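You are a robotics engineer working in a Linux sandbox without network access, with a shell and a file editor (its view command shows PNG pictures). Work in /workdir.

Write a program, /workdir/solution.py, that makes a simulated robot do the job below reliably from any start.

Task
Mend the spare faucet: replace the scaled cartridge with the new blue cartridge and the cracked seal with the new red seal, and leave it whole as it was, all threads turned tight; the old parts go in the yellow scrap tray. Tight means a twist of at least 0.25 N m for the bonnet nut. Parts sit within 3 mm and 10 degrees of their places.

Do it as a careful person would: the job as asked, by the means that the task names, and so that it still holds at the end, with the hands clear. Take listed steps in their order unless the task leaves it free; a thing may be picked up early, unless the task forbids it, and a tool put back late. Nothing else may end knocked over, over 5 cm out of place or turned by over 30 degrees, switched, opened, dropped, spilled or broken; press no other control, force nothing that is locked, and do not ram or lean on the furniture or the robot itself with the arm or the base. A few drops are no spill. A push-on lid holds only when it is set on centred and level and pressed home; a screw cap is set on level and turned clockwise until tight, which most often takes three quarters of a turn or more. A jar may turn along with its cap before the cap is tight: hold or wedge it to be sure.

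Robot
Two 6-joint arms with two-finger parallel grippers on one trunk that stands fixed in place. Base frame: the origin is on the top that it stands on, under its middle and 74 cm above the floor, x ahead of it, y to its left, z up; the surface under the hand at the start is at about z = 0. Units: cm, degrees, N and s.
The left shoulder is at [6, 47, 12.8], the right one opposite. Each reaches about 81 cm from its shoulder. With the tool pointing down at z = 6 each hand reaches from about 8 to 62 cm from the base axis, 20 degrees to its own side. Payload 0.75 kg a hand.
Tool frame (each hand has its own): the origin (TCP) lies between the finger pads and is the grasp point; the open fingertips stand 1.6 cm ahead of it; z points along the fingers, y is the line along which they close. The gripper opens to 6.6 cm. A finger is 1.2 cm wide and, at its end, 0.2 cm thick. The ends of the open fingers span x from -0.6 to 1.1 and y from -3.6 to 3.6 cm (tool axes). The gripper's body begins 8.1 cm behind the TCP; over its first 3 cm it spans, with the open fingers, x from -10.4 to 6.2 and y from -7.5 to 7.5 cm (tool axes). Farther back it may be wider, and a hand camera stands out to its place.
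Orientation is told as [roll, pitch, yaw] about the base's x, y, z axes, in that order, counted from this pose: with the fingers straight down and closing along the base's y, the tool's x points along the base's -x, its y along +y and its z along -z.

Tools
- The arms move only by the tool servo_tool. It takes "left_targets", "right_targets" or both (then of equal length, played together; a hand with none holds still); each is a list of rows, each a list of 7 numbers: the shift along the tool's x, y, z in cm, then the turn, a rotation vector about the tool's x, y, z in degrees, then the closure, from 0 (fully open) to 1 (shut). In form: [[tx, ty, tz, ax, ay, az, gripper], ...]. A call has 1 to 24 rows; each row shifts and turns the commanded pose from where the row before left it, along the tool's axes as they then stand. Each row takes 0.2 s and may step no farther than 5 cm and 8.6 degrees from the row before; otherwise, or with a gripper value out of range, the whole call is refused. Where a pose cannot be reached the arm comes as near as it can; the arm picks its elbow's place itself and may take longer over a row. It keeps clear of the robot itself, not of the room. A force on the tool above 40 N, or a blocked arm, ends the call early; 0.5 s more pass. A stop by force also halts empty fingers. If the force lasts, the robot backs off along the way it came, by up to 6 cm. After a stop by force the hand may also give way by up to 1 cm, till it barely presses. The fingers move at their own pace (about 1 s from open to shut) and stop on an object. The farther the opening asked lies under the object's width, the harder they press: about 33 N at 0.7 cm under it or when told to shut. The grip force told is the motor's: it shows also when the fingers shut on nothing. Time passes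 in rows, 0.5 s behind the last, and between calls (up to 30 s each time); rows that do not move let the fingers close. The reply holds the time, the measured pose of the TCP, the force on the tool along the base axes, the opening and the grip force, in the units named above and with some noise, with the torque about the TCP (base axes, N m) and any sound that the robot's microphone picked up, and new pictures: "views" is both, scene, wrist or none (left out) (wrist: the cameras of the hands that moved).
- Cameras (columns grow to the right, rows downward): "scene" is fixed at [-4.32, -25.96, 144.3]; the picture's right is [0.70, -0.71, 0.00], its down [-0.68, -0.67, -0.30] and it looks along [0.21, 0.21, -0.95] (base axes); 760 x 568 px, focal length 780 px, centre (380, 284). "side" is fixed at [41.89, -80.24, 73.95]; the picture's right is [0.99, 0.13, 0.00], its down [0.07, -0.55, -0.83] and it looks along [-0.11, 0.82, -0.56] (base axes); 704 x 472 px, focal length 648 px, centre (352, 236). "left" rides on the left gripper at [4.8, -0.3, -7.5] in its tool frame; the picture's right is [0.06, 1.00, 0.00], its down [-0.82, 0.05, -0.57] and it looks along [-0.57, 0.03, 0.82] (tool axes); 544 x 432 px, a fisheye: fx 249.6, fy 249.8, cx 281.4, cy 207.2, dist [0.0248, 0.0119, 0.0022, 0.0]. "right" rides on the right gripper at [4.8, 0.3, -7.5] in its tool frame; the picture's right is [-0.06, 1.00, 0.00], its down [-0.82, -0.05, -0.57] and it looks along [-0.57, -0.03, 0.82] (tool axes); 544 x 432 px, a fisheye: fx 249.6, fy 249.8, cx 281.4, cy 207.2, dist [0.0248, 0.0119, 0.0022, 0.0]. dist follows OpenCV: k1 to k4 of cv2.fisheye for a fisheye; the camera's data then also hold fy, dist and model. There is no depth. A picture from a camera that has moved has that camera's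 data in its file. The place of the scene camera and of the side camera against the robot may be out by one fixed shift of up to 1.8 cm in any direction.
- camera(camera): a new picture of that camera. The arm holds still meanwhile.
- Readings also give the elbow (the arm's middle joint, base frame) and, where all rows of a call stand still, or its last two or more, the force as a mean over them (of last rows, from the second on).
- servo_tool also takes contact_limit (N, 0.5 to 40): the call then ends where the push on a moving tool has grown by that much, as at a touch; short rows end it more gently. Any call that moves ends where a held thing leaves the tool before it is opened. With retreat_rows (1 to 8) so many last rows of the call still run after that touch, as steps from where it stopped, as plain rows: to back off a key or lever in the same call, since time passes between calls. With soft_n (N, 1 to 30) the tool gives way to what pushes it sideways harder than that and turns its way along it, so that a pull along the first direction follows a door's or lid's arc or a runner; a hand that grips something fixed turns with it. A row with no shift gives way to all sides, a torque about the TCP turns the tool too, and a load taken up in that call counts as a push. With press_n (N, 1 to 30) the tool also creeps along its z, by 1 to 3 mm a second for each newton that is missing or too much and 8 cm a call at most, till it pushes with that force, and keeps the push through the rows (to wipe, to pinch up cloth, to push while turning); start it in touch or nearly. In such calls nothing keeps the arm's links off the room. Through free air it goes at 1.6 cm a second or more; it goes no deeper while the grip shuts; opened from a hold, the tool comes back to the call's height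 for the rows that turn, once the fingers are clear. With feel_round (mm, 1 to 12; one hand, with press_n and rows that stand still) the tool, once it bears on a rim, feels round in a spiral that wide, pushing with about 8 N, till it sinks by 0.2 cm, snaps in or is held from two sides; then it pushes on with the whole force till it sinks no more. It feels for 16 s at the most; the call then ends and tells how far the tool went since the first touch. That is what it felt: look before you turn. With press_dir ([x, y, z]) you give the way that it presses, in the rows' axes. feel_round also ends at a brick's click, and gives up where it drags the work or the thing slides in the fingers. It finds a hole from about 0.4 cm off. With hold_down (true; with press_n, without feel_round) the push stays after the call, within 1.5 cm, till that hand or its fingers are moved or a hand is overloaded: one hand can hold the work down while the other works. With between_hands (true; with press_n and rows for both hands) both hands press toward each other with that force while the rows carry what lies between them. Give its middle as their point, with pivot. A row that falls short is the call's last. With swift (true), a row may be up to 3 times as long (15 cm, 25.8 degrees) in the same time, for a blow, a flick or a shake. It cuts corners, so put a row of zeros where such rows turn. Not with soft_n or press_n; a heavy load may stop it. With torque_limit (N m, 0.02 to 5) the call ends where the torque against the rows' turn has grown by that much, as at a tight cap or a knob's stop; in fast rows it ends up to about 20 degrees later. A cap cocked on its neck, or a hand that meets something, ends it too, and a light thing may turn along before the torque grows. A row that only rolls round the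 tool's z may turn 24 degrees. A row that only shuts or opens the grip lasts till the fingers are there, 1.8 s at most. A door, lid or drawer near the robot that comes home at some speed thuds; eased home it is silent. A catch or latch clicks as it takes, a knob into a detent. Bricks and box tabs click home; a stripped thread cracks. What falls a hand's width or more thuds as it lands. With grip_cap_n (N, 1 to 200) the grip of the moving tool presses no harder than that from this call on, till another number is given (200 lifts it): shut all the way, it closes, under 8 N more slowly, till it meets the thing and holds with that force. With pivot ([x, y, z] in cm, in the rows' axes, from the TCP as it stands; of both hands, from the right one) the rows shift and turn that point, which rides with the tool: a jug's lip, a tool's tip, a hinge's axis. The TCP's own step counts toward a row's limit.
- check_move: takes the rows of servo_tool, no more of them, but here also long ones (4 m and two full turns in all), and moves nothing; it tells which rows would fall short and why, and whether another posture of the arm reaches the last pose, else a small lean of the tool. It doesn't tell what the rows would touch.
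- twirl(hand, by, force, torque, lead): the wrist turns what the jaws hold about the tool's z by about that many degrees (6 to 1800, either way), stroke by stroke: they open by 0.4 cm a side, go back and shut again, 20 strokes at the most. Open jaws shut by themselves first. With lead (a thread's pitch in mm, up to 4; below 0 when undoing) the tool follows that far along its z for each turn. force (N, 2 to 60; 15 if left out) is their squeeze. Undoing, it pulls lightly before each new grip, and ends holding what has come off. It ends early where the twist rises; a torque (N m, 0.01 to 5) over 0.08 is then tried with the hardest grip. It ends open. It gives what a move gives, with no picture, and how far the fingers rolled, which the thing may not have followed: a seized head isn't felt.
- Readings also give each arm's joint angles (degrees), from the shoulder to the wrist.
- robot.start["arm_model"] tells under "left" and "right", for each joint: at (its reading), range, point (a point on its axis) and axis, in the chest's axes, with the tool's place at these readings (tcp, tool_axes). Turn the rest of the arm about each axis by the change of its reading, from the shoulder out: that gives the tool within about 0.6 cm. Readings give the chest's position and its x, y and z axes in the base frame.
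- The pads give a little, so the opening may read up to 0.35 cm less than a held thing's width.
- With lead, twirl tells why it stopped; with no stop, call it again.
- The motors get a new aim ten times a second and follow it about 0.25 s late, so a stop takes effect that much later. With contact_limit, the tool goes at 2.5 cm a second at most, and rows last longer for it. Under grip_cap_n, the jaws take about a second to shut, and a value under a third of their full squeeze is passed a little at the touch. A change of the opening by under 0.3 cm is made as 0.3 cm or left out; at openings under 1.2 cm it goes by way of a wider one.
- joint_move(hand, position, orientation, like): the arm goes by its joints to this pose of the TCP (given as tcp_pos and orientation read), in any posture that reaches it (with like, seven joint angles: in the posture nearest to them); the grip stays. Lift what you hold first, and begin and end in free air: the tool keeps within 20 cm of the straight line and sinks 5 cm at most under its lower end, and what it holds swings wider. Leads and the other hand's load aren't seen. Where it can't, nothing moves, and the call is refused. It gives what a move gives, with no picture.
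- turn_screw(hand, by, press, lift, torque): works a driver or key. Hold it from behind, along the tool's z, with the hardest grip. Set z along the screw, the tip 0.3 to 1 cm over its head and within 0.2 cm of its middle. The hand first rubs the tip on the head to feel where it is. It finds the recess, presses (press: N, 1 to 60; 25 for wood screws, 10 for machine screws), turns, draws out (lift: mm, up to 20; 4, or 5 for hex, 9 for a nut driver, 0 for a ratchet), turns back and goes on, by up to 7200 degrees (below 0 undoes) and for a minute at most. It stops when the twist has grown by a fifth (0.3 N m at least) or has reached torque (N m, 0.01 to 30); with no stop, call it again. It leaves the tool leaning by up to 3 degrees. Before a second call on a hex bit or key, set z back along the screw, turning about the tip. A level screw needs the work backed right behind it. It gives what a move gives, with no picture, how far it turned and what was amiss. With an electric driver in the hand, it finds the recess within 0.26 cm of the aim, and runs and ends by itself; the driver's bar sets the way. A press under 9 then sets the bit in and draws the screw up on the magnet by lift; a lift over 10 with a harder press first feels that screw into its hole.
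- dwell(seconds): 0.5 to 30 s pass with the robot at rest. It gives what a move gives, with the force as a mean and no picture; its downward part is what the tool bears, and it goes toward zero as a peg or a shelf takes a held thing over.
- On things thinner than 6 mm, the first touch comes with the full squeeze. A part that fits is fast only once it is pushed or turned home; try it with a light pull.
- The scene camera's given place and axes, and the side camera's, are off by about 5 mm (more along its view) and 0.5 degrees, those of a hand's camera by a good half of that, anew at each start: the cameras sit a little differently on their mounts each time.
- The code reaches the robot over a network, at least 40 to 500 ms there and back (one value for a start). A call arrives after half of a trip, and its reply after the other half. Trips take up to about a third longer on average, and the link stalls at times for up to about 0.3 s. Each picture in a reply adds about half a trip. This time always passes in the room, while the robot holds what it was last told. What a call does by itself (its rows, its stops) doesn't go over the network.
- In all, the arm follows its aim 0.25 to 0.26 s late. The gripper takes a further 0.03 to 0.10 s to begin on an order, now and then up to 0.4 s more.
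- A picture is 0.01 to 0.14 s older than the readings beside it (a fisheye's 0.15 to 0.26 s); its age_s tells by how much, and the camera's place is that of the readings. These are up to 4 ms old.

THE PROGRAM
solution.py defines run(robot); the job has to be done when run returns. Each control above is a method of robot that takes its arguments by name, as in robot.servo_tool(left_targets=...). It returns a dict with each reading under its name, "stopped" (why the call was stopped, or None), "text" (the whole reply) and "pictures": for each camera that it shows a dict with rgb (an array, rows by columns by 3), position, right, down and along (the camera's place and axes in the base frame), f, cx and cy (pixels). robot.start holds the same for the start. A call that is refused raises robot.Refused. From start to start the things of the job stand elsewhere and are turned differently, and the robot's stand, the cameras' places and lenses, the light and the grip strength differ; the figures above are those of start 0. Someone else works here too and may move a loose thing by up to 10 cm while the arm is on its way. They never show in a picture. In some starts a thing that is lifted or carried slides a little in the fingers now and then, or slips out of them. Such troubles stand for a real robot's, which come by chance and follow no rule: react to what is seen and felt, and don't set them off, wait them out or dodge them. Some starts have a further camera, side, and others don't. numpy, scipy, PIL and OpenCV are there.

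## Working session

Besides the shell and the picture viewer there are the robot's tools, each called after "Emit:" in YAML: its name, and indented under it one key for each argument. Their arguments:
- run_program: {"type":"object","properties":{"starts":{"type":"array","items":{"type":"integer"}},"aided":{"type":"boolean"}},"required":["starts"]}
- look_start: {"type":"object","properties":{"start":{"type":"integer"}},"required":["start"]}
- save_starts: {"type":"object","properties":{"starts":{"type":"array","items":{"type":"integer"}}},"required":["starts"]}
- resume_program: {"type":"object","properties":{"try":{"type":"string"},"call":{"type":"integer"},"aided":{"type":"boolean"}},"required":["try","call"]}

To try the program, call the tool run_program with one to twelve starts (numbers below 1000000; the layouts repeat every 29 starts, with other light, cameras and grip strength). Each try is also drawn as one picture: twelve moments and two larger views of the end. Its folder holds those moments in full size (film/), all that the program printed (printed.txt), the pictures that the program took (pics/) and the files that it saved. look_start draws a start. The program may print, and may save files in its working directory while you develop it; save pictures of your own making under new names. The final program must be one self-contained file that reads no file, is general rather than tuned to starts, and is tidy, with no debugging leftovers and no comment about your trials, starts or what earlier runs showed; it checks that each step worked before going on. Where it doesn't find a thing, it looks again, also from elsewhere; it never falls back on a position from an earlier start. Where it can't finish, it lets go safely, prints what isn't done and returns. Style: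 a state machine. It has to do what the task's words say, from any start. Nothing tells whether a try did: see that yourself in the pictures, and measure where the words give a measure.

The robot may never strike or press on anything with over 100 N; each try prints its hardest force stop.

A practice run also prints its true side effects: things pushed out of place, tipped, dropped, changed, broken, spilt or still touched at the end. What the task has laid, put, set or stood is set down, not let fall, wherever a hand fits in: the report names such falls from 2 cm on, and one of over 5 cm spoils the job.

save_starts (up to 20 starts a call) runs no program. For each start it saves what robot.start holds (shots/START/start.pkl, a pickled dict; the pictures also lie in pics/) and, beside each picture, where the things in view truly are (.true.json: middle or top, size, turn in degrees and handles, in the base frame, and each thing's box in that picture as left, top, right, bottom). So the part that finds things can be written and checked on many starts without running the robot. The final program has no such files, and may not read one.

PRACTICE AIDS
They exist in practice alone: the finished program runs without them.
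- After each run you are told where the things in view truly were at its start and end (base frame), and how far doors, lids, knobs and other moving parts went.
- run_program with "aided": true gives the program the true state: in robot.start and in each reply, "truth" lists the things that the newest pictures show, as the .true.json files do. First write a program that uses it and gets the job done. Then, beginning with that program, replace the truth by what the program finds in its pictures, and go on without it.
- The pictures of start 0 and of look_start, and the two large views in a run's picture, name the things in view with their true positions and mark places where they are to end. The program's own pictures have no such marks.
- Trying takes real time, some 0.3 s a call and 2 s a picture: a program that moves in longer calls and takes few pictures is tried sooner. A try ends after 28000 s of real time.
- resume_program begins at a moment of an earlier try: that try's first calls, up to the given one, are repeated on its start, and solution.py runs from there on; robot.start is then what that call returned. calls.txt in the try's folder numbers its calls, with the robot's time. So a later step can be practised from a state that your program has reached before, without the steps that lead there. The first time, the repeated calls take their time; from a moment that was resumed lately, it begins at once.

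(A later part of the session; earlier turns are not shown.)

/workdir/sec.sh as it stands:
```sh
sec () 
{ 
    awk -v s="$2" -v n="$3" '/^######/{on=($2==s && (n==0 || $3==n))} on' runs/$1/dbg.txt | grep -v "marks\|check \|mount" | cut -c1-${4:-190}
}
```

Emit:
run_program:
  starts: [32,33,36,39,41,42,43,47,48,50,53,56]
  aided: true

```text
start 32: the program ran to its end; ended at 528 s after 349 calls; force stops 0; side effects: none; picture: runs/014_start32/film.png
truly, at the start (base frame, cm): new blue cartridge middle [39.5, -7.1, 4.7], turned -151.0 degrees; new red seal middle [30.5, -19.0, 1.9], turned 90.0 degrees; faucet dome middle [34.5, 5.0, 12.0], turned -90.0 degrees; spare faucet lever middle [31.3, 5.0, 15.8], turned -90.0 degrees; scaled cartridge middle [34.7, 5.0, 12.2], turned -90.0 degrees; yellow scrap tray inside top [42.5, 25.5, 1.3], turned 90.0 degrees; blue t-shirt middle [33.3, -55.6, 3.2], its own corners (two of the hem, then the upper outer ends) [[25.4, -56.0, 0.1], [32.6, -55.2, 0.1], [38.2, -65.4, 0.1], [27.8, -47.9, 0.1]], the middle of its top edge [41.7, -57.9, 0.5], 21% lying open; spare faucet body middle [33.0, 5.0, 6.1], turned -90.0 degrees; yellow scrap tray middle [42.5, 25.5, 2.2], turned -90.0 degrees; faucet parts board middle [36.5, 5.0, 1.2], turned -90.0 degrees; dental floss pack middle [40.5, 47.0, 1.2], turned -98.0 degrees; faucet leaflet middle [63.5, 3.2, 13.3], turned -88.0 degrees
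truly, at the end (base frame, cm): new blue cartridge middle [34.7, 5.0, 12.2], turned -90.0 degrees; new red seal middle [34.5, 5.1, 12.5], turned 109.0 degrees; faucet dome middle [34.5, 5.0, 12.0], turned -88.0 degrees; spare faucet lever middle [31.4, 5.0, 15.8], turned -89.0 degrees; scaled cartridge middle [40.9, 29.4, 5.1], turned -26.0 degrees; cracked seal middle [43.8, 25.0, 1.5], turned -60.0 degrees; yellow scrap tray inside top [42.6, 25.5, 1.3], turned 90.0 degrees; blue t-shirt middle [33.3, -55.6, 3.2], its own corners (two of the hem, then the upper outer ends) [[25.4, -56.0, 0.1], [32.6, -55.2, 0.1], [38.2, -65.4, 0.1], [27.8, -47.9, 0.1]], the middle of its top edge [41.7, -57.9, 0.5], 21% lying open; dental floss pack middle [40.5, 47.0, 1.2], turned -98.0 degrees; yellow scrap tray middle [42.6, 25.5, 2.2], turned -90.0 degrees; spare faucet body middle [33.0, 5.0, 6.1], turned -90.0 degrees
The faucet is mended.

start 33: the simulator could not run this start; take another

start 36: the program ran to its end; ended at 521 s after 342 calls; force stops 0; side effects: none; picture: runs/014_start36/film.png
truly, at the start (base frame, cm): new blue cartridge middle [29.4, -8.2, 4.7], turned -144.0 degrees; new red seal middle [30.5, -19.0, 1.9], turned 90.0 degrees; faucet dome middle [34.5, 5.0, 12.0], turned -90.0 degrees; spare faucet lever middle [31.3, 5.0, 15.8], turned -90.0 degrees; yellow scrap tray inside top [42.5, 25.5, 1.3], turned 90.0 degrees; spare faucet body middle [33.0, 5.0, 6.1], turned -90.0 degrees; faucet parts board middle [36.5, 5.0, 1.2], turned -90.0 degrees; yellow scrap tray middle [42.5, 25.5, 2.2], turned -90.0 degrees; faucet leaflet middle [62.4, 6.3, 13.3], turned -92.0 degrees
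truly, at the end (base frame, cm): new blue cartridge middle [34.7, 5.3, 12.2], turned -87.0 degrees; new red seal middle [34.6, 5.4, 12.5], turned 113.0 degrees; faucet dome middle [34.6, 5.3, 12.0], turned -84.0 degrees; spare faucet lever middle [31.5, 5.3, 15.8], turned -89.0 degrees; scaled cartridge middle [40.9, 28.9, 5.1], turned -29.0 degrees; cracked seal middle [44.1, 24.6, 1.5], turned -60.0 degrees; yellow scrap tray inside top [42.5, 25.5, 1.3], turned 90.0 degrees; blue t-shirt middle [33.3, -55.6, 3.2], its own corners (two of the hem, then the upper outer ends) [[25.4, -56.0, 0.1], [32.6, -55.2, 0.1], [38.2, -65.4, 0.1], [27.8, -47.9, 0.1]], the middle of its top edge [41.7, -57.9, 0.5], 21% lying open; dental floss pack middle [40.5, 47.0, 1.2], turned -98.0 degrees; yellow scrap tray middle [42.5, 25.5, 2.2], turned -90.0 degrees; spare faucet body middle [33.1, 5.3, 6.1], turned -89.0 degrees
take the nut off: the bonnet nut slipped from the hand
The faucet is mended.

start 39: the program ran to its end; ended at 529 s after 341 calls; force stops 0; side effects: none; picture: runs/014_start39/film.png
truly, at the start (base frame, cm): new blue cartridge middle [29.9, -16.7, 4.7], turned 99.0 degrees; new red seal middle [25.5, -24.0, 1.9], turned 90.0 degrees; faucet dome middle [29.5, 0.0, 12.0], turned -90.0 degrees; spare faucet lever middle [26.3, 0.0, 15.8], turned -90.0 degrees; yellow scrap tray inside top [37.5, 20.5, 1.3], turned 90.0 degrees; spare faucet body middle [28.0, 0.0, 6.1], turned -90.0 degrees; yellow scrap tray middle [37.5, 20.5, 2.2], turned -90.0 degrees; faucet parts board middle [31.5, 0.0, 1.2], turned -90.0 degrees; faucet leaflet middle [56.7, 3.6, 13.3], turned -91.0 degrees; dental floss pack middle [35.5, 42.0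, 1.2], turned -98.0 degrees
truly, at the end (base frame, cm): new blue cartridge middle [29.7, 0.0, 12.2], turned -91.0 degrees; new red seal middle [29.6, 0.1, 12.5], turned 111.0 degrees; faucet dome middle [29.6, 0.0, 12.0], turned -92.0 degrees; spare faucet lever middle [26.4, 0.1, 15.8], turned -91.0 degrees; scaled cartridge middle [40.0, 24.0, 5.1], turned -35.0 degrees; cracked seal middle [39.0, 19.7, 1.5], turned -40.0 degrees; yellow scrap tray inside top [37.5, 20.5, 1.3], turned 90.0 degrees; dental floss pack middle [35.5, 42.0, 1.2], turned -98.0 degrees; blue t-shirt middle [28.3, -60.6, 3.2], its own corners (two of the hem, then the upper outer ends) [[20.4, -61.0, 0.1], [27.6, -60.2, 0.1], [33.3, -70.4, 0.1], [22.8, -52.9, 0.1]], the middle of its top edge [36.7, -62.8, 0.5], 21% lying open; yellow scrap tray middle [37.5, 20.5, 2.2], turned -90.0 degrees
The faucet is mended.

start 41: the program ran to its end; ended at 491 s after 278 calls; force stops 0; side effects: none; picture: runs/014_start41/film.png
truly, at the start (base frame, cm): new blue cartridge middle [19.5, -23.6, 3.8], turned 25.0 degrees; new red seal middle [25.5, -14.0, 1.9], turned 90.0 degrees; faucet dome middle [29.5, 10.0, 12.0], turned -90.0 degrees; spare faucet lever middle [26.3, 10.0, 15.8], turned -90.0 degrees; scaled cartridge middle [29.7, 10.0, 12.2], turned -90.0 degrees; yellow scrap tray inside top [37.5, 30.5, 1.3], turned 90.0 degrees; blue t-shirt middle [28.3, -50.6, 3.2], its own corners (two of the hem, then the upper outer ends) [[20.4, -51.0, 0.1], [27.6, -50.2, 0.1], [33.2, -60.4, 0.1], [22.8, -42.9, 0.1]], the middle of its top edge [36.7, -52.9, 0.5], 21% lying open; yellow scrap tray middle [37.5, 30.5, 2.2], turned -90.0 degrees; spare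 faucet body middle [28.0, 10.0, 6.1], turned -90.0 degrees; faucet parts board middle [31.5, 10.0, 1.2], turned -90.0 degrees; dental floss pack middle [35.5, 52.0, 1.2], turned -98.0 degrees; faucet leaflet middle [59.2, 11.0, 13.3], turned -88.0 degrees
truly, at the end (base frame, cm): new blue cartridge middle [33.1, -15.5, 4.7], turned 15.0 degrees; new red seal middle [25.5, -14.0, 1.9], turned 90.0 degrees; bonnet nut middle [40.1, 20.0, 2.3], turned 42.0 degrees; faucet dome middle [22.3, 35.1, 3.0], turned -68.0 degrees; spare faucet lever middle [24.8, 24.8, 1.7], turned -174.0 degrees; scaled cartridge middle [29.7, 10.0, 12.3], turned -89.0 degrees; cracked seal middle [38.1, 33.0, 2.8], turned 27.0 degrees; yellow scrap tray inside top [37.5, 30.5, 1.3], turned 90.0 degrees; blue t-shirt middle [28.3, -50.6, 3.2], its own corners (two of the hem, then the upper outer ends) [[20.4, -51.0, 0.1], [27.6, -50.2, 0.1], [33.2, -60.4, 0.1], [22.8, -42.9, 0.1]], the middle of its top edge [36.7, -52.9, 0.5], 21% lying open; dental floss pack middle [35.5, 52.0, 1.2], turned -98.0 degrees; yellow scrap tray middle [37.5, 30.5, 2.2], turned -90.0 degrees; spare faucet body middle [28.0, 10.0, 6.1], turned -90.0 degrees; faucet parts board middle [31.5, 10.0, 1.2], turned -90.0 degrees
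scrap the cracked seal: the cracked seal slipped from the hand
scrap the cracked seal: the left hand does not find the cracked seal
scrap the cracked seal: the cracked seal is not where it was
scrap the cracked seal: the left hand does not find the cracked seal
scrap the cracked seal: the right hand does not find the cracked seal
scrap the cracked seal: the left hand does not find the cracked seal
scrap the cracked seal: the cracked seal does not come down on its spot
while letting go: the cracked seal does not come down on its spot
Not done: scrap the cracked seal; scrap the scaled cartridge; fit the new cartridge; fit the new seal; put the nut on; tighten the nut; put the dome on; put the lever on; check the work

start 42: the simulator could not run this start; take another

start 43: the program ran to its end; ended at 536 s after 340 calls; force stops 0; side effects: none; picture: runs/014_start43/film.png
truly, at the start (base frame, cm): new blue cartridge middle [25.4, -9.3, 4.7], turned -29.0 degrees; new red seal middle [30.5, -19.0, 1.9], turned 90.0 degrees; faucet dome middle [34.5, 5.0, 12.0], turned -90.0 degrees; spare faucet lever middle [31.3, 5.0, 15.8], turned -90.0 degrees; yellow scrap tray inside top [42.5, 25.5, 1.3], turned 90.0 degrees; spare faucet body middle [33.0, 5.0, 6.1], turned -90.0 degrees; yellow scrap tray middle [42.5, 25.5, 2.2], turned -90.0 degrees; faucet parts board middle [36.5, 5.0, 1.2], turned -90.0 degrees; dental floss pack middle [40.5, 47.0, 1.2], turned -98.0 degrees; faucet leaflet middle [63.9, 5.4, 13.3], turned -88.0 degrees
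truly, at the end (base frame, cm): new blue cartridge middle [34.7, 5.0, 12.2], turned -91.0 degrees; new red seal middle [34.6, 5.0, 12.5], turned 108.0 degrees; faucet dome middle [34.6, 5.0, 12.0], turned -80.0 degrees; spare faucet lever middle [31.4, 5.0, 15.8], turned -90.0 degrees; scaled cartridge middle [40.7, 29.0, 5.1], turned -29.0 degrees; cracked seal middle [43.9, 24.9, 1.5], turned -60.0 degrees; yellow scrap tray inside top [42.6, 25.5, 1.3], turned 90.0 degrees; blue t-shirt middle [33.3, -55.6, 3.2], its own corners (two of the hem, then the upper outer ends) [[25.4, -56.0, 0.1], [32.6, -55.2, 0.1], [38.2, -65.4, 0.1], [27.8, -47.9, 0.1]], the middle of its top edge [41.7, -57.9, 0.5], 21% lying open; dental floss pack middle [40.5, 47.0, 1.2], turned -98.0 degrees; yellow scrap tray middle [42.6, 25.5, 2.2], turned -90.0 degrees; spare faucet body middle [33.1, 5.0, 6.1], turned -90.0 degrees
The faucet is mended.

start 47: the simulator could not run this start; take another

start 48: the program ran to its end; ended at 581 s after 331 calls; force stops 0; side effects: none; picture: runs/014_start48/film.png
truly, at the start (base frame, cm): new blue cartridge middle [35.1, -12.1, 4.7], turned 123.0 degrees; new red seal middle [25.5, -24.0, 1.9], turned 90.0 degrees; faucet dome middle [29.5, 0.0, 12.0], turned -90.0 degrees; spare faucet lever middle [26.3, 0.0, 15.8], turned -90.0 degrees; scaled cartridge middle [29.7, 0.0, 12.2], turned -90.0 degrees; yellow scrap tray inside top [37.5, 20.5, 1.3], turned 90.0 degrees; spare faucet body middle [28.0, 0.0, 6.1], turned -90.0 degrees; faucet parts board middle [31.5, 0.0, 1.2], turned -90.0 degrees; yellow scrap tray middle [37.5, 20.5, 2.2], turned -90.0 degrees; faucet leaflet middle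 [58.0, -1.9, 13.3], turned -89.0 degrees; dental floss pack middle [35.5, 42.0, 1.2], turned -98.0 degrees
truly, at the end (base frame, cm): new blue cartridge middle [29.7, -0.1, 12.2], turned -89.0 degrees; new red seal middle [29.5, 0.0, 12.5], turned 111.0 degrees; faucet dome middle [29.5, 0.0, 12.0], turned -89.0 degrees; spare faucet lever middle [26.4, -0.1, 15.8], turned -89.0 degrees; scaled cartridge middle [40.0, 24.1, 5.1], turned -36.0 degrees; cracked seal middle [38.0, 19.6, 1.5], turned -40.0 degrees; yellow scrap tray inside top [37.5, 20.5, 1.3], turned 90.0 degrees; dental floss pack middle [35.5, 42.0, 1.2], turned -98.0 degrees; blue t-shirt middle [28.3, -60.6, 3.2], its own corners (two of the hem, then the upper outer ends) [[20.4, -61.0, 0.1], [27.6, -60.2, 0.1], [33.3, -70.4, 0.1], [22.8, -52.9, 0.1]], the middle of its top edge [36.7, -62.8, 0.5], 21% lying open; yellow scrap tray middle [37.5, 20.5, 2.2], turned -90.0 degrees
The faucet is mended.

start 50: the program ran to its end; ended at 602 s after 375 calls; force stops 0; side effects: none; picture: runs/014_start50/film.png
truly, at the start (base frame, cm): new blue cartridge middle [36.8, -41.1, 3.8], turned 76.0 degrees; new red seal middle [30.5, -29.0, 1.9], turned 90.0 degrees; faucet dome middle [34.5, -5.0, 12.0], turned -90.0 degrees; spare faucet lever middle [31.4, -5.0, 15.8], turned -90.0 degrees; yellow scrap tray inside top [42.5, 15.5, 1.3], turned 90.0 degrees; dental floss pack middle [40.5, 37.0, 1.2], turned -98.0 degrees; spare faucet body middle [33.0, -5.0, 6.1], turned -90.0 degrees; faucet parts board middle [36.5, -5.0, 1.2], turned -90.0 degrees; yellow scrap tray middle [42.5, 15.5, 2.2], turned -90.0 degrees; faucet leaflet middle [62.3, -1.8, 13.3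], turned -87.0 degrees
truly, at the end (base frame, cm): new blue cartridge middle [34.8, -4.8, 12.2], turned -90.0 degrees; new red seal middle [34.6, -4.7, 12.5], turned 116.0 degrees; faucet dome middle [34.6, -4.9, 12.0], turned -93.0 degrees; spare faucet lever middle [31.4, -5.0, 15.8], turned -87.0 degrees; scaled cartridge middle [40.9, 19.2, 5.1], turned -38.0 degrees; cracked seal middle [42.3, 15.0, 1.5], turned -37.0 degrees; yellow scrap tray inside top [42.5, 15.5, 1.3], turned 90.0 degrees; dental floss pack middle [40.5, 37.0, 1.2], turned -98.0 degrees; blue t-shirt middle [33.3, -65.6, 3.2], its own corners (two of the hem, then the upper outer ends) [[25.4, -66.0, 0.1], [32.6, -65.2, 0.1], [38.3, -75.4, 0.1], [27.8, -57.9, 0.1]], the middle of its top edge [41.7, -67.8, 0.5], 21% lying open; yellow scrap tray middle [42.5, 15.5, 2.2], turned -90.0 degrees; spare faucet body middle [33.1, -4.9, 6.1], turned -90.0 degrees
The faucet is mended.

start 53: the program ran to its end; ended at 582 s after 367 calls; force stops 0; side effects: none; picture: runs/014_start53/film.png
truly, at the start (base frame, cm): new blue cartridge middle [32.8, -17.9, 4.7], turned 136.0 degrees; new red seal middle [25.5, -24.0, 1.9], turned 90.0 degrees; faucet dome middle [29.5, 0.0, 12.0], turned -90.0 degrees; spare faucet lever middle [26.3, 0.0, 15.8], turned -90.0 degrees; yellow scrap tray inside top [37.5, 20.5, 1.3], turned 90.0 degrees; spare faucet body middle [28.0, 0.0, 6.1], turned -90.0 degrees; yellow scrap tray middle [37.5, 20.5, 2.2], turned -90.0 degrees; faucet parts board middle [31.5, 0.0, 1.2], turned -90.0 degrees; faucet leaflet middle [58.2, 3.3, 13.3], turned -89.0 degrees; dental floss pack middle [35.5, 42.0, 1.2], turned -98.0 degrees
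truly, at the end (base frame, cm): new blue cartridge middle [29.6, 0.2, 12.2], turned -90.0 degrees; new red seal middle [29.5, 0.2, 12.5], turned 98.0 degrees; faucet dome middle [29.5, 0.1, 12.0], turned -78.0 degrees; spare faucet lever middle [26.3, 0.1, 15.8], turned -90.0 degrees; scaled cartridge middle [35.9, 23.0, 5.1], turned -37.0 degrees; cracked seal middle [38.9, 20.0, 1.5], turned -39.0 degrees; yellow scrap tray inside top [37.5, 20.5, 1.3], turned 90.0 degrees; dental floss pack middle [35.5, 42.0, 1.2], turned -98.0 degrees; blue t-shirt middle [28.3, -60.6, 3.2], its own corners (two of the hem, then the upper outer ends) [[20.4, -61.0, 0.1], [27.6, -60.2, 0.1], [33.2, -70.4, 0.1], [22.8, -52.9, 0.1]], the middle of its top edge [36.7, -62.9, 0.5], 21% lying open; yellow scrap tray middle [37.5, 20.5, 2.2], turned -90.0 degrees
The faucet is mended.

start 56: the program ran to its end; ended at 570 s after 374 calls; force stops 0; side effects: none; picture: runs/014_start56/film.png
truly, at the start (base frame, cm): new blue cartridge middle [36.1, -12.9, 4.7], turned 170.0 degrees; new red seal middle [25.5, -24.0, 1.9], turned 90.0 degrees; faucet dome middle [29.5, 0.0, 12.0], turned -90.0 degrees; spare faucet lever middle [26.3, 0.0, 15.8], turned -90.0 degrees; yellow scrap tray inside top [37.5, 20.5, 1.3], turned 90.0 degrees; spare faucet body middle [28.0, 0.0, 6.1], turned -90.0 degrees; faucet parts board middle [31.5, 0.0, 1.2], turned -90.0 degrees; yellow scrap tray middle [37.5, 20.5, 2.2], turned -90.0 degrees; faucet leaflet middle [56.6, 2.2, 13.3], turned -90.0 degrees; dental floss pack middle [35.5, 42.0, 1.2], turned -98.0 degrees
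truly, at the end (base frame, cm): new blue cartridge middle [29.7, 0.0, 12.2], turned -90.0 degrees; new red seal middle [29.6, 0.0, 12.5], turned 109.0 degrees; faucet dome middle [29.6, -0.1, 12.0], turned -90.0 degrees; spare faucet lever middle [26.4, 0.0, 15.8], turned -91.0 degrees; scaled cartridge middle [36.0, 23.2, 5.1], turned -38.0 degrees; cracked seal middle [39.1, 19.9, 1.5], turned -39.0 degrees; yellow scrap tray inside top [37.6, 20.4, 1.3], turned 90.0 degrees; dental floss pack middle [35.5, 42.0, 1.2], turned -98.0 degrees; blue t-shirt middle [28.3, -60.6, 3.2], its own corners (two of the hem, then the upper outer ends) [[20.4, -61.0, 0.1], [27.6, -60.2, 0.1], [33.3, -70.4, 0.1], [22.8, -52.9, 0.1]], the middle of its top edge [36.7, -62.8, 0.5], 21% lying open; yellow scrap tray middle [37.6, 20.4, 2.2], turned -90.0 degrees
The faucet is mended.
```

```bash
cd /workdir && ls runs/014_start33 runs/014_start42 runs/014_start47 runs/014_start41 2>&1 | head -40; for s in 33 42 47; do tail -5 runs/014_start$s/dbg.txt | cut -c1-200; done; free -g
```

```text
runs/014_start33:
dbg.txt
pics
printed.txt
solution.py

runs/014_start41:
calls.txt
dbg.txt
film
film.png
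log.pkl
pics
printed.txt
solution.py

runs/014_start42:
dbg.txt
pics
printed.txt
solution.py

runs/014_start47:
dbg.txt
pics
printed.txt
solution.py
  faucet 0.61 [0.11 0.25] 0.8 shift [-0.02 -0.    0.02] T [0.1  0.23] 1
  centre 13.45 [-0.03  0.05  0.05]
== nodded dome t 637.1 #351 l [ 0.28  0.12 15.54] h-55 l17 w 5.18 F [-1.4, 0.9, 1.6] 0.0
  sink [-0.07  0.06 -0.14]
  sink [-0.07 -0.05 -0.1 ]
  faucet 0.43 [ 0.06 -0.37] 0.4 shift [0.   0.52 0.02] T [0.  0.1] 0
  gauge lever 0.31 [-0.07  0.06 14.87] tilt 1.8 T [ 0.05  0.06 14.2 ] 3/5
  marks right [111  75   0] change [ 0.06 -0.18  0.13] [-0.31  0.06  0.1 ] surprise 1.3
  faucet 0.32 [ 0.04 -0.3 ] -0.1 shift [-0.02  0.02 -0.03] T [0.  0.1] 0
  settle [-0.21  0.35 -0.89] [ 0.46 -0.06  0.51]
  settle [-0.2   0.02 -0.35] [ 0.53  0.09 -0.11]
  settle [-0.07  0.16 -0.09] [ 0.55 -0.1   0.31]
  settle [-0.02 -0.03  0.01] [-0.02 -0.33  0.2 ]
  settled [-0.02 -0.03  0.01]
== seized lever t 687.0 #385 l [-4.7  11.61  3.12] h-86 l30 w 2.69 F [0.6, -0.3, -0.4] -0.1
               total        used        free      shared  buff/cache   available
Mem:               3           0           3           0           0           3
Swap:              0           0           0
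```

```bash
cd /workdir && . ./sec.sh; sec 014_start41 scrap_seal 1 200 | grep -v settle; sec 014_start41 scrap_seal 2 230 | grep -v settle | head -60
```

```text
###### scrap_seal 1 t 167.0 #84
  faucet 0.56 [-0.01  0.03] 0.2 shift [0.02 0.01 0.01] T [0. 0.] 0
  faucet 0.54 [-0.01  0.02] 0.1 shift [0.   0.03 0.02] T [0. 0.] 0
  faucet 0.47 [0.01 0.03] 0.1 shift [-0.03 -0.01  0.02] T [0. 0.] 0
== reached 0.60: [-0.09  0.05 -0.  ] t 178.0 #91 l [-0.07  0.03 14.71] h-58 l28 w 3.7 F [-0.5, 0.3, -2.9] 0.0
== reached 0.48: [ 0.14 -0.1   0.02] t 183.8 #95 l [ 0.17 -0.11 14.62] h-58 l30 w 3.7 F [1.2, -2.4, 0.0] 0.02
== reached 0.36: [-0.01  0.06  0.08] t 190.1 #100 l [ 0.02  0.05 14.55] h-58 l29 w 3.7 F [2.4, -7.0, -1.1] 0.01
== reached 0.24: [ 0.09 -0.03 -0.01] t 196.4 #105 l [ 0.11 -0.04 14.34] h-58 l29 w 3.73 F [-0.4, -0.9, -2.0] 0.01
== reached 0.05: [-0.11  0.1   0.01] t 204.6 #112 l [-0.08  0.08 14.17] h-58 l29 w 3.7 F [1.9, -3.8, -0.8] 0.0
== seized cracked seal t 206.3 #113 l [-0.05  0.1  14.19] h-58 l29 w 2.9 F [1.9, -5.2, -0.3] -0.01
  held cracked seal 0.58 [ 0.08 -0.09 14.37] tilt 2.9 slid [-0.02  0.01 -0.  ] T [ 0.1 -0.1 14.3] 1/3
  gauge scaled cartridge 0.55 [ 0.04 -0.    8.43] tilt 0.4 T [ 0.05 -0.    8.5 ] 1/0
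  held cracked seal 0.60 [ 0.1  -0.05 17.19] tilt 3.2 slid [-0.01  0.    0.01] T [ 0.1 -0.1 17.1] 1/3
== pulled off t 211.0 #116 l [-0.04  0.12 19.06] h-58 l32 w 2.9 F [0.3, -2.4, -4.7] 0.0
  chose 0 of 45 room 9.9 twist 0
  TRAY 0.81 0.75 [ 8.18 20.65  0.83] 0 0.49 [ 9.65 21.76  0.88] 90 0.74 [ 8.18 20.65  0.82] 0 T [ 8.  20.5  0.9] 0/0
  chose 326 of 440 room 1.0 twist 75
   TEXT #120 ['stopped in row 11 (left hand): the held thing left the tool; the commanded pose is now the measured one']
TROUBLE scrap_seal the cracked seal slipped from the hand
###### scrap_seal 2 t 218.5 #120
== find cracked seal t 220.3 #121 l [ 9.22 22.44 10.26] h34 l29 w 4.29 F [-0.5, 1.1, -0.7] -0.02
  chose 0 of 45 room 6.2 twist 0
  SEARCH cracked seal 3 0 0.29 [ 4.62 25.43  1.23] 3 0.19 [ 9.7  22.21  1.22] 1 T [ 8.6 23.   0.8] 117/90
  chose 0 of 45 room 9.9 twist 49
  SEARCH cracked seal 12 0 0.41 [11.33 11.23  0.9 ] -4 0.35 [ 4.64 25.25  1.23] 3 T [ 8.6 23.   0.8] 117/90
  chose 0 of 45 room 4.2 twist 0
  SEARCH cracked seal 3 0 0.19 [12.79 15.25  0.86] 1 0.16 [ 9.81 12.73  0.88] 2 T [ 8.6 23.   0.8] 117/90
  chose 1 of 45 room 9.9 twist 13
  SEARCH cracked seal 12 0 0.34 [ 4.79 25.43  1.23] -5 0.33 [ 4.79 25.43  1.23] 1 T [ 8.6 23.   0.8] 117/90
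  chose 0 of 45 room 6.2 twist 0
  SEARCH cracked seal 3 0 0.25 [ 5.03 25.54  1.27] -1 0.22 [ 5.02 25.53  1.27] 1 T [ 8.6 23.   0.8] 117/90
  chose 0 of 45 room 9.9 twist 0
  SEARCH cracked seal 12 0 0.19 [ 7.33 24.94  1.25] 0 0.19 [ 7.54 24.98  1.24] -0 T [ 8.6 23.   0.8] 117/90
  chose 0 of 45 room 9.9 twist 0
  SEARCH cracked seal 12 0 0.28 [-4.55 17.99  0.93] 9 0.26 [-4.49 17.98  0.9 ] 7 T [ 8.6 23.   0.8] 117/90
  chose 0 of 45 room 9.9 twist 0
  SEARCH cracked seal 12 0 0.33 [-10.18  28.05   0.9 ] -3 0.29 [ 5.53 25.1   1.23] 1 T [ 8.6 23.   0.8] 117/90
  chose 0 of 45 room 5.7 twist 0
  SEARCH cracked seal 3 0 0.30 [-8.34 25.98  0.91] -0 0.20 [-10.51  27.93   0.86] 6 T [ 8.6 23.   0.8] 117/90
  chose 1 of 45 room 9.4 twist 36
  SEARCH cracked seal 12 0 0.29 [-6.74 -2.1   3.72] -6 0.28 [-6.74 -2.14  3.7 ] -6 T(old) [ 8.6 23.   0.8] 117/90
  chose 0 of 45 room 6.0 twist 0
  SEARCH cracked seal 12 0 0.00 [11.35 10.3   0.88] -5 0.00 [-0.83 -2.08  3.69] 13 T [ 8.6 23.   0.8] 117/90
  chose 5 of 45 room 6.3 twist 0
  SEARCH cracked seal 12 0 0.14 [  2.97 -15.61   0.89] 0 0.14 [  2.95 -15.57   0.91] 3 T(old) [ 8.6 23.   0.8] 117/90
TROUBLE scrap_seal the left hand does not find the cracked seal
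```

```bash
cd /workdir && ls -l --time-style=full-iso runs/014_start*/dbg.txt runs/014_start*/solution.py runs/014_start*/printed.txt | awk '{print $7,$9}' | sort | cut -c1-8,19-; cat runs/014_start{33,42,47}/printed.txt; for s in 33 42 47; do grep "^######" runs/014_start$s/dbg.txt | tr '\n' ' '; echo; done; ls -l --time-style=full-iso runs/011_start*/dbg.txt runs/011_start0/solution.py | awk '{print $7,$9}' | sort | cut -c1-8,19-
```

```text
18:54:53 runs/014_start56/solution.py
18:54:54 runs/014_start50/solution.py
18:55:12 runs/014_start41/solution.py
18:55:29 runs/014_start43/solution.py
18:57:01 runs/014_start48/solution.py
18:57:06 runs/014_start39/solution.py
18:57:18 runs/014_start53/solution.py
18:57:22 runs/014_start32/solution.py
18:59:17 runs/014_start36/solution.py
18:59:18 runs/014_start42/solution.py
18:59:18 runs/014_start42/printed.txt
18:59:28 runs/014_start47/solution.py
18:59:32 runs/014_start33/solution.py
19:14:09 runs/014_start33/printed.txt
19:17:12 runs/014_start41/dbg.txt
19:17:23 runs/014_start41/printed.txt
19:17:51 runs/014_start47/printed.txt
19:22:50 runs/014_start43/dbg.txt
19:22:53 runs/014_start43/printed.txt
19:23:05 runs/014_start32/dbg.txt
19:23:08 runs/014_start32/printed.txt
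19:23:10 runs/014_start39/dbg.txt
19:23:13 runs/014_start39/printed.txt
19:24:00 runs/014_start56/dbg.txt
19:24:03 runs/014_start56/printed.txt
19:24:20 runs/014_start50/dbg.txt
19:24:24 runs/014_start50/printed.txt
19:25:03 runs/014_start48/dbg.txt
19:25:08 runs/014_start48/printed.txt
19:25:13 runs/014_start36/dbg.txt
19:25:13 runs/014_start36/printed.txt
19:25:14 runs/014_start53/dbg.txt
19:25:17 runs/014_start53/printed.txt
19:28:33 runs/014_start33/dbg.txt
19:29:11 runs/014_start42/dbg.txt
19:31:16 runs/014_start47/dbg.txt
fit the new cartridge: the new cartridge is not where it was
fit the new cartridge: the new cartridge does not go onto the faucet
fit the new cartridge: the new cartridge does not go onto the faucet
###### survey 1 t 0 #0 ###### lever_off 1 t 2.9 #2 ###### dome_off 1 t 25.1 #17 ###### undo_nut 1 t 48.4 #31 ###### nut_off 1 t 127.2 #67 ###### scrap_seal 1 t 149.9 #82 ###### scrap_cartridge 1 t 191.2 #116 ###### fit_cartridge 1 t 214.5 #132 ###### fit_cartridge 2 t 307.5 #159 ###### fit_seal 1 t 432.7 #229 ###### nut_on 1 t 469.0 #261 ###### tighten_nut 1 t 505.5 #288 ###### dome_on 1 t 611.7 #332 
###### survey 1 t 0 #0 ###### lever_off 1 t 7.0 #3 ###### dome_off 1 t 34.0 #18 ###### undo_nut 1 t 62.8 #34 ###### nut_off 1 t 146.3 #68 ###### scrap_seal 1 t 174.8 #84 ###### scrap_cartridge 1 t 239.1 #125 ###### fit_cartridge 1 t 268.5 #141 ###### fit_seal 1 t 349.4 #187 ###### nut_on 1 t 391.9 #214 ###### tighten_nut 1 t 436.1 #242 ###### dome_on 1 t 552.9 #287 ###### lever_on 1 t 608.0 #319 
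###### survey 1 t 0 #0 ###### lever_off 1 t 5.6 #3 ###### dome_off 1 t 29.9 #18 ###### undo_nut 1 t 57.1 #35 ###### nut_off 1 t 134.0 #67 ###### scrap_seal 1 t 157.7 #82 ###### scrap_cartridge 1 t 206.1 #120 ###### fit_cartridge 1 t 232.2 #137 ###### fit_cartridge 2 t 348.5 #197 ###### fit_cartridge 3 t 384.4 #214 ###### fit_seal 1 t 444.6 #249 ###### nut_on 1 t 480.8 #276 ###### tighten_nut 1 t 515.3 #297 ###### dome_on 1 t 628.7 #347 ###### lever_on 1 t 677.4 #378 
16:55:06 runs/011_start0/solution.py
17:14:23 runs/011_start49/dbg.txt
17:17:10 runs/011_start35/dbg.txt
17:27:04 runs/011_start0/dbg.txt
17:27:20 runs/011_start55/dbg.txt
17:29:06 runs/011_start52/dbg.txt
17:31:39 runs/011_start8/dbg.txt
17:33:24 runs/011_start30/dbg.txt
17:35:24 runs/011_start9/dbg.txt
17:36:27 runs/011_start4/dbg.txt
17:37:03 runs/011_start2/dbg.txt
17:38:48 runs/011_start18/dbg.txt
17:40:01 runs/011_start16/dbg.txt
```

```bash
cd /workdir && cat lg.py
```

```text
"""loader for the new log format"""
import pickle, numpy as np, sys
np.set_printoptions(precision=2, suppress=True, linewidth=220)
def load(run):
    return pickle.load(open(f"/workdir/runs/{run}/log.pkl","rb"))
def section(log, name, nth=1):
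    out, on, k = [], False, 0
    for e in log:
        if e[0]=="note" and e[1].startswith("state "):
            on = False
            if e[1]=="state "+name:
                k += 1; on = (k==nth or nth==0)
        if on: out.append(e)
    return out
def looks(log):
    state=""
    for e in log:
        if e[0]=="note" and e[1].startswith("state "): state=e[1][6:]
        if e[0]=="look": yield state, e[1], e[2], e[3]
def sheet(items, cols=3, scale=1.0, name="pics/m.png"):
    import cv2
    ims=[]
    for tag,rgb in items:
        im=cv2.resize(np.ascontiguousarray(np.asarray(rgb,np.uint8)[...,::-1]),None,fx=scale,fy=scale,interpolation=cv2.INTER_AREA if scale<1 else cv2.INTER_CUBIC)
        cv2.putText(im,tag,(3,14),0,0.45,(255,0,255),1); ims.append(im)
    while len(ims)%cols: ims.append(np.zeros_like(ims[0]))
    cv2.imwrite("/workdir/"+name,np.vstack([np.hstack(ims[k:k+cols]) for k in range(0,len(ims),cols)]))
def bench_at(info):
    import lib
    b=lib.Bench(); b.faucet=lib.Pose(*info["faucet"])
    for p in b.parts:
        w,pose=info["parts"][p.name]; p.where,p.pose=w,(lib.Pose(*pose) if pose else None)
    return b
def view_at(pic,info):
    import lib
    v=lib.View(pic); v.mask_hand(lib.Pose(*info["mount"]),info["w"]); v.pose=lib.Pose(*info["camera"]); v.marks=info["marks"]; return v
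```

```bash
cd /workdir && . ./sec.sh; sec 014_start47 fit_cartridge 1 200 | grep -v "settle \|chose" | tail -48
```

```text
  settled [-0.05  0.09  0.  ]
== seized new cartridge t 272.3 #160 r [  7.88 -22.82   2.92] h-263 l52 w 2.86 F [-3.2, -0.3, 3.4] -0.15
  held new cartridge 0.42 [  7.45 -20.17   5.56] tilt 92.3 slid [-0.16 -0.04 -0.24] T [  8.02 -24.15   3.4 ] 96/90
  held new cartridge 0.50 [ -7.45 -25.49   7.55] tilt 0.6 slid [ 0.  0. -0.] T [ -7.35 -25.38   7.5 ] -8/3
  settled [ 0.24 -0.08  0.06]
  sink [-0.09  0.12  0.04]
  sink [-0.13  0.12 -0.35]
== down new cartridge t 284.7 #167 r [ -6.93 -25.08   3.61] h45 l39 w 2.86 F [0.7, 1.4, -5.6] -0.03
  loose new cartridge 0.55 [ -7.36 -25.62   0.75] 44/0 moved [-0.09 -0.14 -0.12] T [ -7.25 -25.48   0.9 ] -8/0
== find new cartridge t 287.6 #169 r [ -4.69 -22.94   7.46] h45 l39 w 4.48 F [-7.0, -7.4, 0.5] 0.02
  SEARCH new cartridge 3 0 0.67 [ -7.25 -25.61   0.87] 78 0.67 [ -7.26 -25.61   0.85] 79 T [ -7.25 -25.48   0.9 ] -8/0
  loose new cartridge 0.71 [ -7.49 -25.55   0.67] 79/0 moved [-0.24  0.05 -0.2 ] T [ -7.25 -25.48   0.9 ] -8/0
  lug -0.17 -0.29 yaw 79 T [ -7.25 -25.48   0.9 ] -8/0
  loose new cartridge 0.70 [ -7.23 -25.66   0.76] 80/0 moved [ 0.26 -0.11  0.08] T [ -7.25 -25.48   0.9 ] -8/0
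  lug -0.00 0.08 yaw -190 T [ -7.25 -25.48   0.9 ] -8/0
  loose new cartridge 0.67 [ -7.48 -25.6    0.57] 80/0 moved [-0.25  0.06 -0.19] T [ -7.25 -25.48   0.9 ] -8/0
  loose new cartridge 0.71 [ -7.53 -25.63   0.57] 80/0 moved [-0.05 -0.03  0.01] T [ -7.25 -25.48   0.9 ] -8/0
  settled [-0.02  0.06 -0.1 ]
== seized new cartridge t 309.5 #180 r [ -7.62 -25.65   8.01] h-190 l20 w 0.78 F [-1.7, -1.4, 2.5] -0.06
  held new cartridge 0.65 [ -7.62 -25.81   3.65] tilt 0.1 slid [ 0.01 -0.01 -0.09] T [ -7.35 -25.68   4.  ] -9/1
  held new cartridge 0.62 [-2.1  -3.9  12.48] tilt 1.1 slid [ 0.05 -0.02 -0.12] T [-2.11 -3.65 12.5 ] -88/1
  faucet 0.41 [ 0.   -0.12] 0.2 shift [ 0.03 -0.   -0.04] T [0. 0.] 0
  settled [-0.18 -0.26 -0.12]
  held new cartridge 0.63 [ 0.04 -0.24 12.64] tilt 0.2 slid [-0.01  0.01 -0.  ] T [-0.   -0.05 12.7 ] -89/0
  faucet 0.55 [ 0.01 -0.14] 0.2 shift [-0.02 -0.05 -0.03] T [0. 0.] 0
  centre 12.469999999999999 [ 0.04 -0.08  0.19]
  centre 11.75 [ 0.04 -0.08  0.91]
  settled [ 0.02 -0.03  0.07]
  held new cartridge 0.63 [-0.01 -0.13 11.64] tilt 0.2 slid [ 0.   -0.02 -0.  ] T [-0.    0.05 11.7 ] -89/0
  faucet 0.50 [ 0.01 -0.17] -0.1 shift [-0.03 -0.   -0.04] T [0. 0.] 0
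  centre 11.75 [ 0.    0.04 -0.1 ]
== nodded new cartridge t 324.6 #189 r [ 0.05  0.07 17.78] h-269 l19 w 0.78 F [-5.0, -7.7, -3.1] -0.02
  sink [ 0.01 -0.03  0.34]
  sink [-0.01 -0.04 -0.91]
== sunk new cartridge t 328.4 #192 r [-0.09 -0.09 16.58] h-269 l20 w 0.78 F [-2.6, -2.1, -5.0] -0.09
  held new cartridge 0.59 [-0.02 -0.22  9.22] tilt 0.5 slid [ 0.06 -0.   -0.04] T [-0.1  -0.05  9.3 ] -89/0
  faucet 0.57 [-0.   -0.17] 0.1 shift [ 0.   -0.02 -0.01] T [0. 0.] 0
  foot [-0.02 -0.04  9.23]
== pressed {'force': 8} t 331.1 #194 r [-0.02  0.12 16.45] h-269 l21 w 0.78 F [5.5, 7.3, 9.6] 0.03
  held new cartridge 0.59 [ 0.11 -0.1   9.14] tilt 1.5 slid [ 0.24  0.02 -0.14] T [-0.    0.15  9.1 ] -89/2
  faucet 0.53 [-0.   -0.16] 0.1 shift [ 0.   -0.01 -0.02] T [0. 0.] 0
  foot [0.11 0.07 9.15]
   TEXT #196 ['the right tool went since the first touch: [-0.19, 0.1, -0.24]']
== pressed {'force': 12, 'feel_round': 4} t 348.5 #196 r [-0.22  0.22 16.21] h89 l23 w 0.78 F [-5.6, -10.8, 10.3] -0.04
  held new cartridge 0.55 [ 0.06 -0.12  9.07] tilt 3.5 slid [ 0.19 -0.03 -0.26] T [-0.1   0.25  8.9 ] -90/5
  faucet 0.50 [ 0.   -0.15] 0.2 shift [ 0.02 -0.03 -0.02] T [0. 0.] 0
  foot [0.04 0.04 9.08]
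TROUBLE fit_cartridge the new cartridge does not go onto the faucet
```

```bash
cd /workdir && . ./sec.sh; sec 014_start47 fit_cartridge 2 200 | grep -v "settle \|chose\|faucet 0" | tail -24;  sec 014_start47 fit_cartridge 3 200 | grep -v "settle \|chose\|faucet 0"
```

```text
###### fit_cartridge 2 t 348.5 #197
  held new cartridge 0.70 [-2.39 -3.1  14.29] tilt 2.5 slid [-0.01 -0.07  0.02] T [-2.6  -2.95 14.2 ] -89/2
  settled [ 0.05  0.23 -0.14]
  held new cartridge 0.67 [-0.16 -0.18 12.49] tilt 0.3 slid [-0.    0.01  0.01] T [-0.1   0.05 12.5 ] -90/1
  centre 12.469999999999999 [-0.14  0.03  0.02]
  centre 11.75 [-0.14  0.03  0.74]
  settled [-0.05 -0.   -0.02]
  held new cartridge 0.68 [ 0.03 -0.23 11.77] tilt 0.3 slid [ 0.01  0.   -0.  ] T [-0.   -0.05 11.8 ] -90/1
  centre 11.75 [ 0.04 -0.04  0.01]
== nodded new cartridge t 359.0 #205 r [ 0.07 -0.13 17.94] h-269 l24 w 0.78 F [-3.7, -5.2, -0.3] -0.02
  sink [-0.03 -0.1   0.05]
  sink [-0.04 -0.1  -0.32]
  sink [-0.02 -0.28 -0.78]
== sunk new cartridge t 364.5 #209 r [ 0.04  0.02 16.32] h-269 l27 w 0.78 F [1.5, -0.2, -5.8] -0.06
  held new cartridge 0.51 [ 0.08 -0.07  9.16] tilt 1.2 slid [ 0.26 -0.   -0.17] T [0.1  0.15 9.1 ] -90/3
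  foot [0.09 0.13 9.16]
== pressed {'force': 8} t 367.0 #211 r [ 0.02  0.11 16.23] h-269 l28 w 0.78 F [3.4, 0.6, 9.3] 0.09
  held new cartridge 0.56 [ 0.12 -0.04  9.11] tilt 2.0 slid [ 0.19  0.03 -0.13] T [0.1  0.25 9.  ] -90/5
  foot [0.13 0.15 9.12]
   TEXT #213 ['the right tool went since the first touch: [-0.17, 0.12, -0.14]']
== pressed {'force': 12, 'feel_round': 4} t 384.4 #213 r [-0.17  0.26 16.1 ] h87 l29 w 0.78 F [-6.8, -21.4, 12.4] -0.04
  held new cartridge 0.51 [0.14 0.04 9.07] tilt 3.6 slid [ 0.12 -0.03 -0.18] T [0.01 0.35 8.9 ] -92/6
  foot [0.15 0.19 9.08]
TROUBLE fit_cartridge the new cartridge does not go onto the faucet
###### fit_cartridge 3 t 384.4 #214
  held new cartridge 0.72 [  8.29 -21.65   9.55] tilt 3.5 slid [ 0.09  0.01 -0.  ] T [  8.12 -21.72   9.6 ] -146/3
  settled [-0.04 -0.24 -0.08]
  sink [ 0.02 -0.02 -0.04]
  sink [-0.06 -0.05 -0.18]
  sink [-0.06 -0.08 -0.3 ]
== down new cartridge t 395.3 #221 r [  8.9  -24.02   7.85] h32 l34 w 0.78 F [0.4, 1.4, -4.6] 0.05
  loose new cartridge 0.72 [  9.09 -23.82   0.73] -58/0 moved [-0.03  0.06 -0.14] T [  8.93 -23.82   0.9 ] -148/0
  loose new cartridge 0.73 [  9.11 -23.82   0.66] -58/0 moved [ 0.02 -0.   -0.06] T [  8.93 -23.82   0.9 ] -148/0
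  lug -0.10 -0.18 yaw -58 T [  8.93 -23.82   0.9 ] -148/0
  loose new cartridge 0.68 [  8.82 -23.79   0.73] -57/0 moved [-0.29  0.03  0.07] T [  8.93 -23.82   0.9 ] -148/0
  lug -0.10 0.43 yaw 33 T [  8.93 -23.82   0.9 ] -148/0
  loose new cartridge 0.61 [  8.92 -23.95   0.84] -147/0 moved [ 0.1  -0.16  0.1 ] T [  8.93 -23.82   0.9 ] -148/0
  loose new cartridge 0.64 [  8.95 -23.94   0.87] -147/0 moved [0.02 0.   0.04] T [  8.93 -23.82   0.9 ] -148/0
  settled [0.07 0.11 0.06]
== seized new cartridge t 418.2 #234 r [  8.82 -24.01   8.26] h-57 l20 w 0.78 F [-4.4, -4.4, -0.1] 0.09
  held new cartridge 0.73 [  8.66 -24.18   3.69] tilt 1.4 slid [-0.09 -0.05  0.01] T [  8.73 -23.92   3.7 ] -147/1
  held new cartridge 0.64 [-2.01 -3.67 12.59] tilt 0.9 slid [ 0.02 -0.01 -0.03] T [-1.95 -3.5  12.5 ] 0/1
  settled [ 0.03  0.15 -0.04]
  held new cartridge 0.63 [-0.03 -0.2  12.55] tilt 0.5 slid [ 0.   -0.01  0.01] T [ 0.05  0.   12.5 ] 0/1
  centre 12.469999999999999 [ 0.01 -0.14  0.09]
  centre 11.75 [ 0.01 -0.14  0.81]
  settled [-0.02 -0.02 -0.03]
  held new cartridge 0.63 [ 0.01 -0.05 11.77] tilt 0.2 slid [0.01 0.01 0.01] T [ 0.15  0.1  11.7 ] 1/0
  centre 11.75 [0.05 0.03 0.03]
== nodded new cartridge t 432.7 #241 r [ 0.04  0.08 17.97] h-269 l18 w 0.78 F [-5.3, -7.5, -1.1] 0.05
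  sink [ 0.01 -0.07  0.09]
  sink [ 0.06 -0.03  0.02]
  sink [ 0.07 -0.   -0.57]
== sunk new cartridge t 438.4 #245 r [-0.13 -0.11 15.9 ] h-269 l20 w 0.78 F [-0.6, 1.5, -5.5] -0.06
  held new cartridge 0.56 [-0.1  -0.11  8.53] tilt 0.1 slid [ 0.02 -0.01  0.01] T [-0.05  0.    8.6 ] 0/0
  foot [-0.05 -0.04  8.53]
  gauge new cartridge 0.69 [-0.01  0.01  8.48] tilt 0.1 T [0.05 0.1  8.5 ] 0/0
```

```bash
cd /workdir && ls runs/014_start47/pics | wc -l; ls runs/014_start47/pics | sed -n 100,135p | tr '\n' ' '; grep -h "  lug" runs/01[014]_*/dbg.txt | awk '{print $2-$3, $0}' | cut -c1-90 | sort -n | awk '{printf "%s | ", $0; if (NR%2==0) print ""}' | sed 's/  */ /g'
```

```text
250
192_right.png 195_right.json 195_right.png 197_right.json 197_right.png 204_right.json 204_right.png 206_right.json 206_right.png 208_right.json 208_right.png 210_right.json 210_right.png 213_right.json 213_right.png 214_right.json 214_right.png 217_right.json 217_right.png 218_right.json 218_right.png 221_right.json 221_right.png 225_right.json 225_right.png 230_right.json 230_right.png 232_right.json 232_right.png 235_right.json 235_right.png 236_right.json 236_right.png 238_right.json 238_right.png 242_right.json -0.71 lug -0.30 0.41 yaw 7 T [ -9.05 -13.69 0.9 ] -175/0 | -0.6 lug -0.17 0.43 yaw -201 T [ 2.06 -15.45 0.9 ] -19/0 | 
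-0.6 lug -0.19 0.41 yaw -200 T [ 2.06 -15.45 0.9 ] -19/0 | -0.59 lug -0.13 0.46 yaw 9 T [ 0.55 -16.68 0.9 ] -171/0 | 
-0.58 lug -0.12 0.46 yaw 32 T [ 5.73 -12.02 0.9 ] -147/0 | -0.56 lug -0.12 0.44 yaw 46 T [ -9.4 -34.49 0. ] -132/0 | 
-0.55 lug -0.07 0.48 yaw -4 T [ -8.75 -25.51 0.9 ] 177/0 | -0.55 lug -0.10 0.45 yaw 49 T [ -9.4 -34.49 0. ] -132/0 | 
-0.54 lug -0.21 0.33 yaw 81 T [ 6.63 -12.75 0.9 ] -100/0 | -0.53 lug -0.10 0.43 yaw 33 T [ 8.93 -23.82 0.9 ] -148/0 | 
-0.53 lug -0.11 0.42 yaw 50 T [ 3.4 -17.79 0.9 ] -134/0 | -0.52 lug -0.05 0.47 yaw 25 T [ 2.64 -16.14 0.9 ] -155/0 | 
-0.51 lug -0.15 0.36 yaw -240 T [ 4.93 -11.97 0.9 ] -62/0 | -0.47 lug -0.05 0.42 yaw 64 T [-19.74 -18.56 0. ] -112/0 | 
-0.47 lug -0.12 0.35 yaw 68 T [-19.74 -18.56 0. ] -112/0 | -0.45 lug -0.21 0.24 yaw 15 T [ -9.05 -13.69 0.9 ] -175/0 | 
-0.44 lug -0.18 0.26 yaw -233 T [ -5.19 -13.08 0.9 ] -54/0 | -0.36 lug 0.01 0.37 yaw -195 T [ -7.55 -26.87 0.9 ] -13/0 | 
-0.29 lug 0.01 0.30 yaw -209 T [-11.23 -17.83 0.9 ] -26/0 | -0.15 lug -0.16 -0.01 yaw 81 T [ 5.55 -25.52 0.9 ] 173/0 | 
-0.12 lug -0.14 -0.02 yaw 33 T [ 8.07 -11.13 0.9 ] 118/0 | -0.08 lug -0.00 0.08 yaw -190 T [ -7.25 -25.48 0.9 ] -8/0 | 
-0.07 lug -0.18 -0.11 yaw -10 T [ 6.63 -12.75 0.9 ] -100/0 | -0.06 lug -0.14 -0.08 yaw -56 T [ 12.12 -21.21 0.9 ] -142/0 | 
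-0.04 lug -0.18 -0.14 yaw 73 T [ 0.25 -26.64 0.9 ] 166/0 | -0.02 lug -0.29 -0.27 yaw 77 T [ 2.45 -36.14 0. ] 166/0 | 
0.01 lug -0.16 -0.17 yaw 64 T [ -3.56 -11.86 0.9 ] 156/0 | 0.04 lug -0.12 -0.16 yaw 4 T [ 0.02 -23.95 0.9 ] 97/0 | 
0.04 lug -0.12 -0.16 yaw 66 T [ 2.06 -15.45 0.9 ] -19/0 | 0.04 lug -0.15 -0.19 yaw 4 T [ -0.08 -23.75 0.9 ] 96/0 | 
0.05 lug -0.12 -0.17 yaw 37 T [ -5.19 -13.08 0.9 ] -54/0 | 0.05 lug -0.13 -0.18 yaw 69 T [ 2.06 -15.45 0.9 ] -19/0 | 
0.05 lug -0.16 -0.21 yaw 61 T [-11.23 -17.83 0.9 ] -26/0 | 0.05 lug -0.17 -0.22 yaw 83 T [ -8.95 -25.51 0.9 ] 177/0 | 
0.08 lug -0.07 -0.15 yaw 33 T [ 4.93 -11.97 0.9 ] -62/0 | 0.08 lug -0.10 -0.18 yaw -58 T [ 8.93 -23.82 0.9 ] -148/0 | 
0.09 lug -0.13 -0.22 yaw 81 T [ 4.75 -15.82 0.9 ] 172/0 | 0.09 lug -0.17 -0.26 yaw 74 T [ -7.55 -26.87 0.9 ] -13/0 | 
0.12 lug -0.17 -0.29 yaw 79 T [ -7.25 -25.48 0.9 ] -8/0 | 0.15 lug -0.12 -0.27 yaw 76 T [ 2.45 -36.14 0. ] 166/0 | 
0.3 lug 0.21 -0.09 yaw -144 T [ 12.12 -21.21 0.9 ] -142/0 | 0.4 lug 0.31 -0.09 yaw -75 T [ 2.76 -26.45 0.9 ] -76/0 | 
0.45 lug 0.33 -0.12 yaw -83 T [ -8.92 -26.75 0.9 ] -82/0 | 0.47 lug 0.32 -0.15 yaw -82 T [ -8.82 -26.75 0.9 ] -83/0 | 
0.47 lug 0.38 -0.09 yaw -264 T [ 0.02 -23.95 0.9 ] 97/0 | 0.48 lug 0.31 -0.17 yaw -72 T [ -1.55 -26.66 0.9 ] -71/0 | 
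0.48 lug 0.36 -0.12 yaw -266 T [ -0.08 -23.75 0.9 ] 96/0 | 0.49 lug 0.34 -0.15 yaw -196 T [ 2.45 -36.14 0. ] 166/0 | 
0.49 lug 0.35 -0.14 yaw -52 T [ 11.91 -19.78 0.9 ] -51/0 | 0.5 lug 0.32 -0.18 yaw -193 T [ 2.45 -36.14 0. ] 166/0 | 
0.5 lug 0.34 -0.16 yaw -72 T [ -1.65 -26.96 0.9 ] -72/0 | 0.5 lug 0.36 -0.14 yaw -47 T [ 4.1 -13.19 0.9 ] -47/0 | 
0.53 lug 0.37 -0.16 yaw 6 T [ -7.85 -14.62 0.9 ] 9/0 | 0.53 lug 0.40 -0.13 yaw 64 T [ -1.67 -12.33 0.9 ] 64/0 | 
0.53 lug 0.42 -0.11 yaw -6 T [ -9.15 -26.58 0.9 ] -7/0 | 0.54 lug 0.45 -0.09 yaw -19 T [ 4.36 -12.45 0.9 ] -18/0 | 
0.54 lug 0.46 -0.08 yaw -188 T [ 4.75 -15.82 0.9 ] 172/0 | 0.54 lug 0.47 -0.07 yaw -186 T [ -8.95 -25.51 0.9 ] 177/0 | 
0.56 lug 0.42 -0.14 yaw -5 T [ 4.05 -3.49 3.9 ] -4/0 | 0.56 lug 0.45 -0.11 yaw -187 T [ 5.55 -25.52 0.9 ] 173/0 | 
0.57 lug 0.42 -0.15 yaw -240 T [ 8.07 -11.13 0.9 ] 118/0 | 0.57 lug 0.47 -0.10 yaw -195 T [ 0.25 -26.64 0.9 ] 166/0 | 
0.58 lug 0.47 -0.11 yaw -206 T [ -3.56 -11.86 0.9 ] 156/0 | 0.61 lug 0.45 -0.16 yaw 61 T [ -7.47 -18.33 0.9 ] 61/0 | 
0.63 lug 0.41 -0.22 yaw 23 T [-21.13 -22.97 0. ] 28/0 | 0.71 lug 0.46 -0.25 yaw 58 T [ -9.17 -14.43 0.9 ] 61/0 | 
0.74 lug 0.46 -0.28 yaw 72 T [-13.65 -17.44 0. ] 72/0 | 0.77 lug 0.47 -0.30 yaw 72 T [-13.65 -17.44 0. ] 72/0 | 
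```

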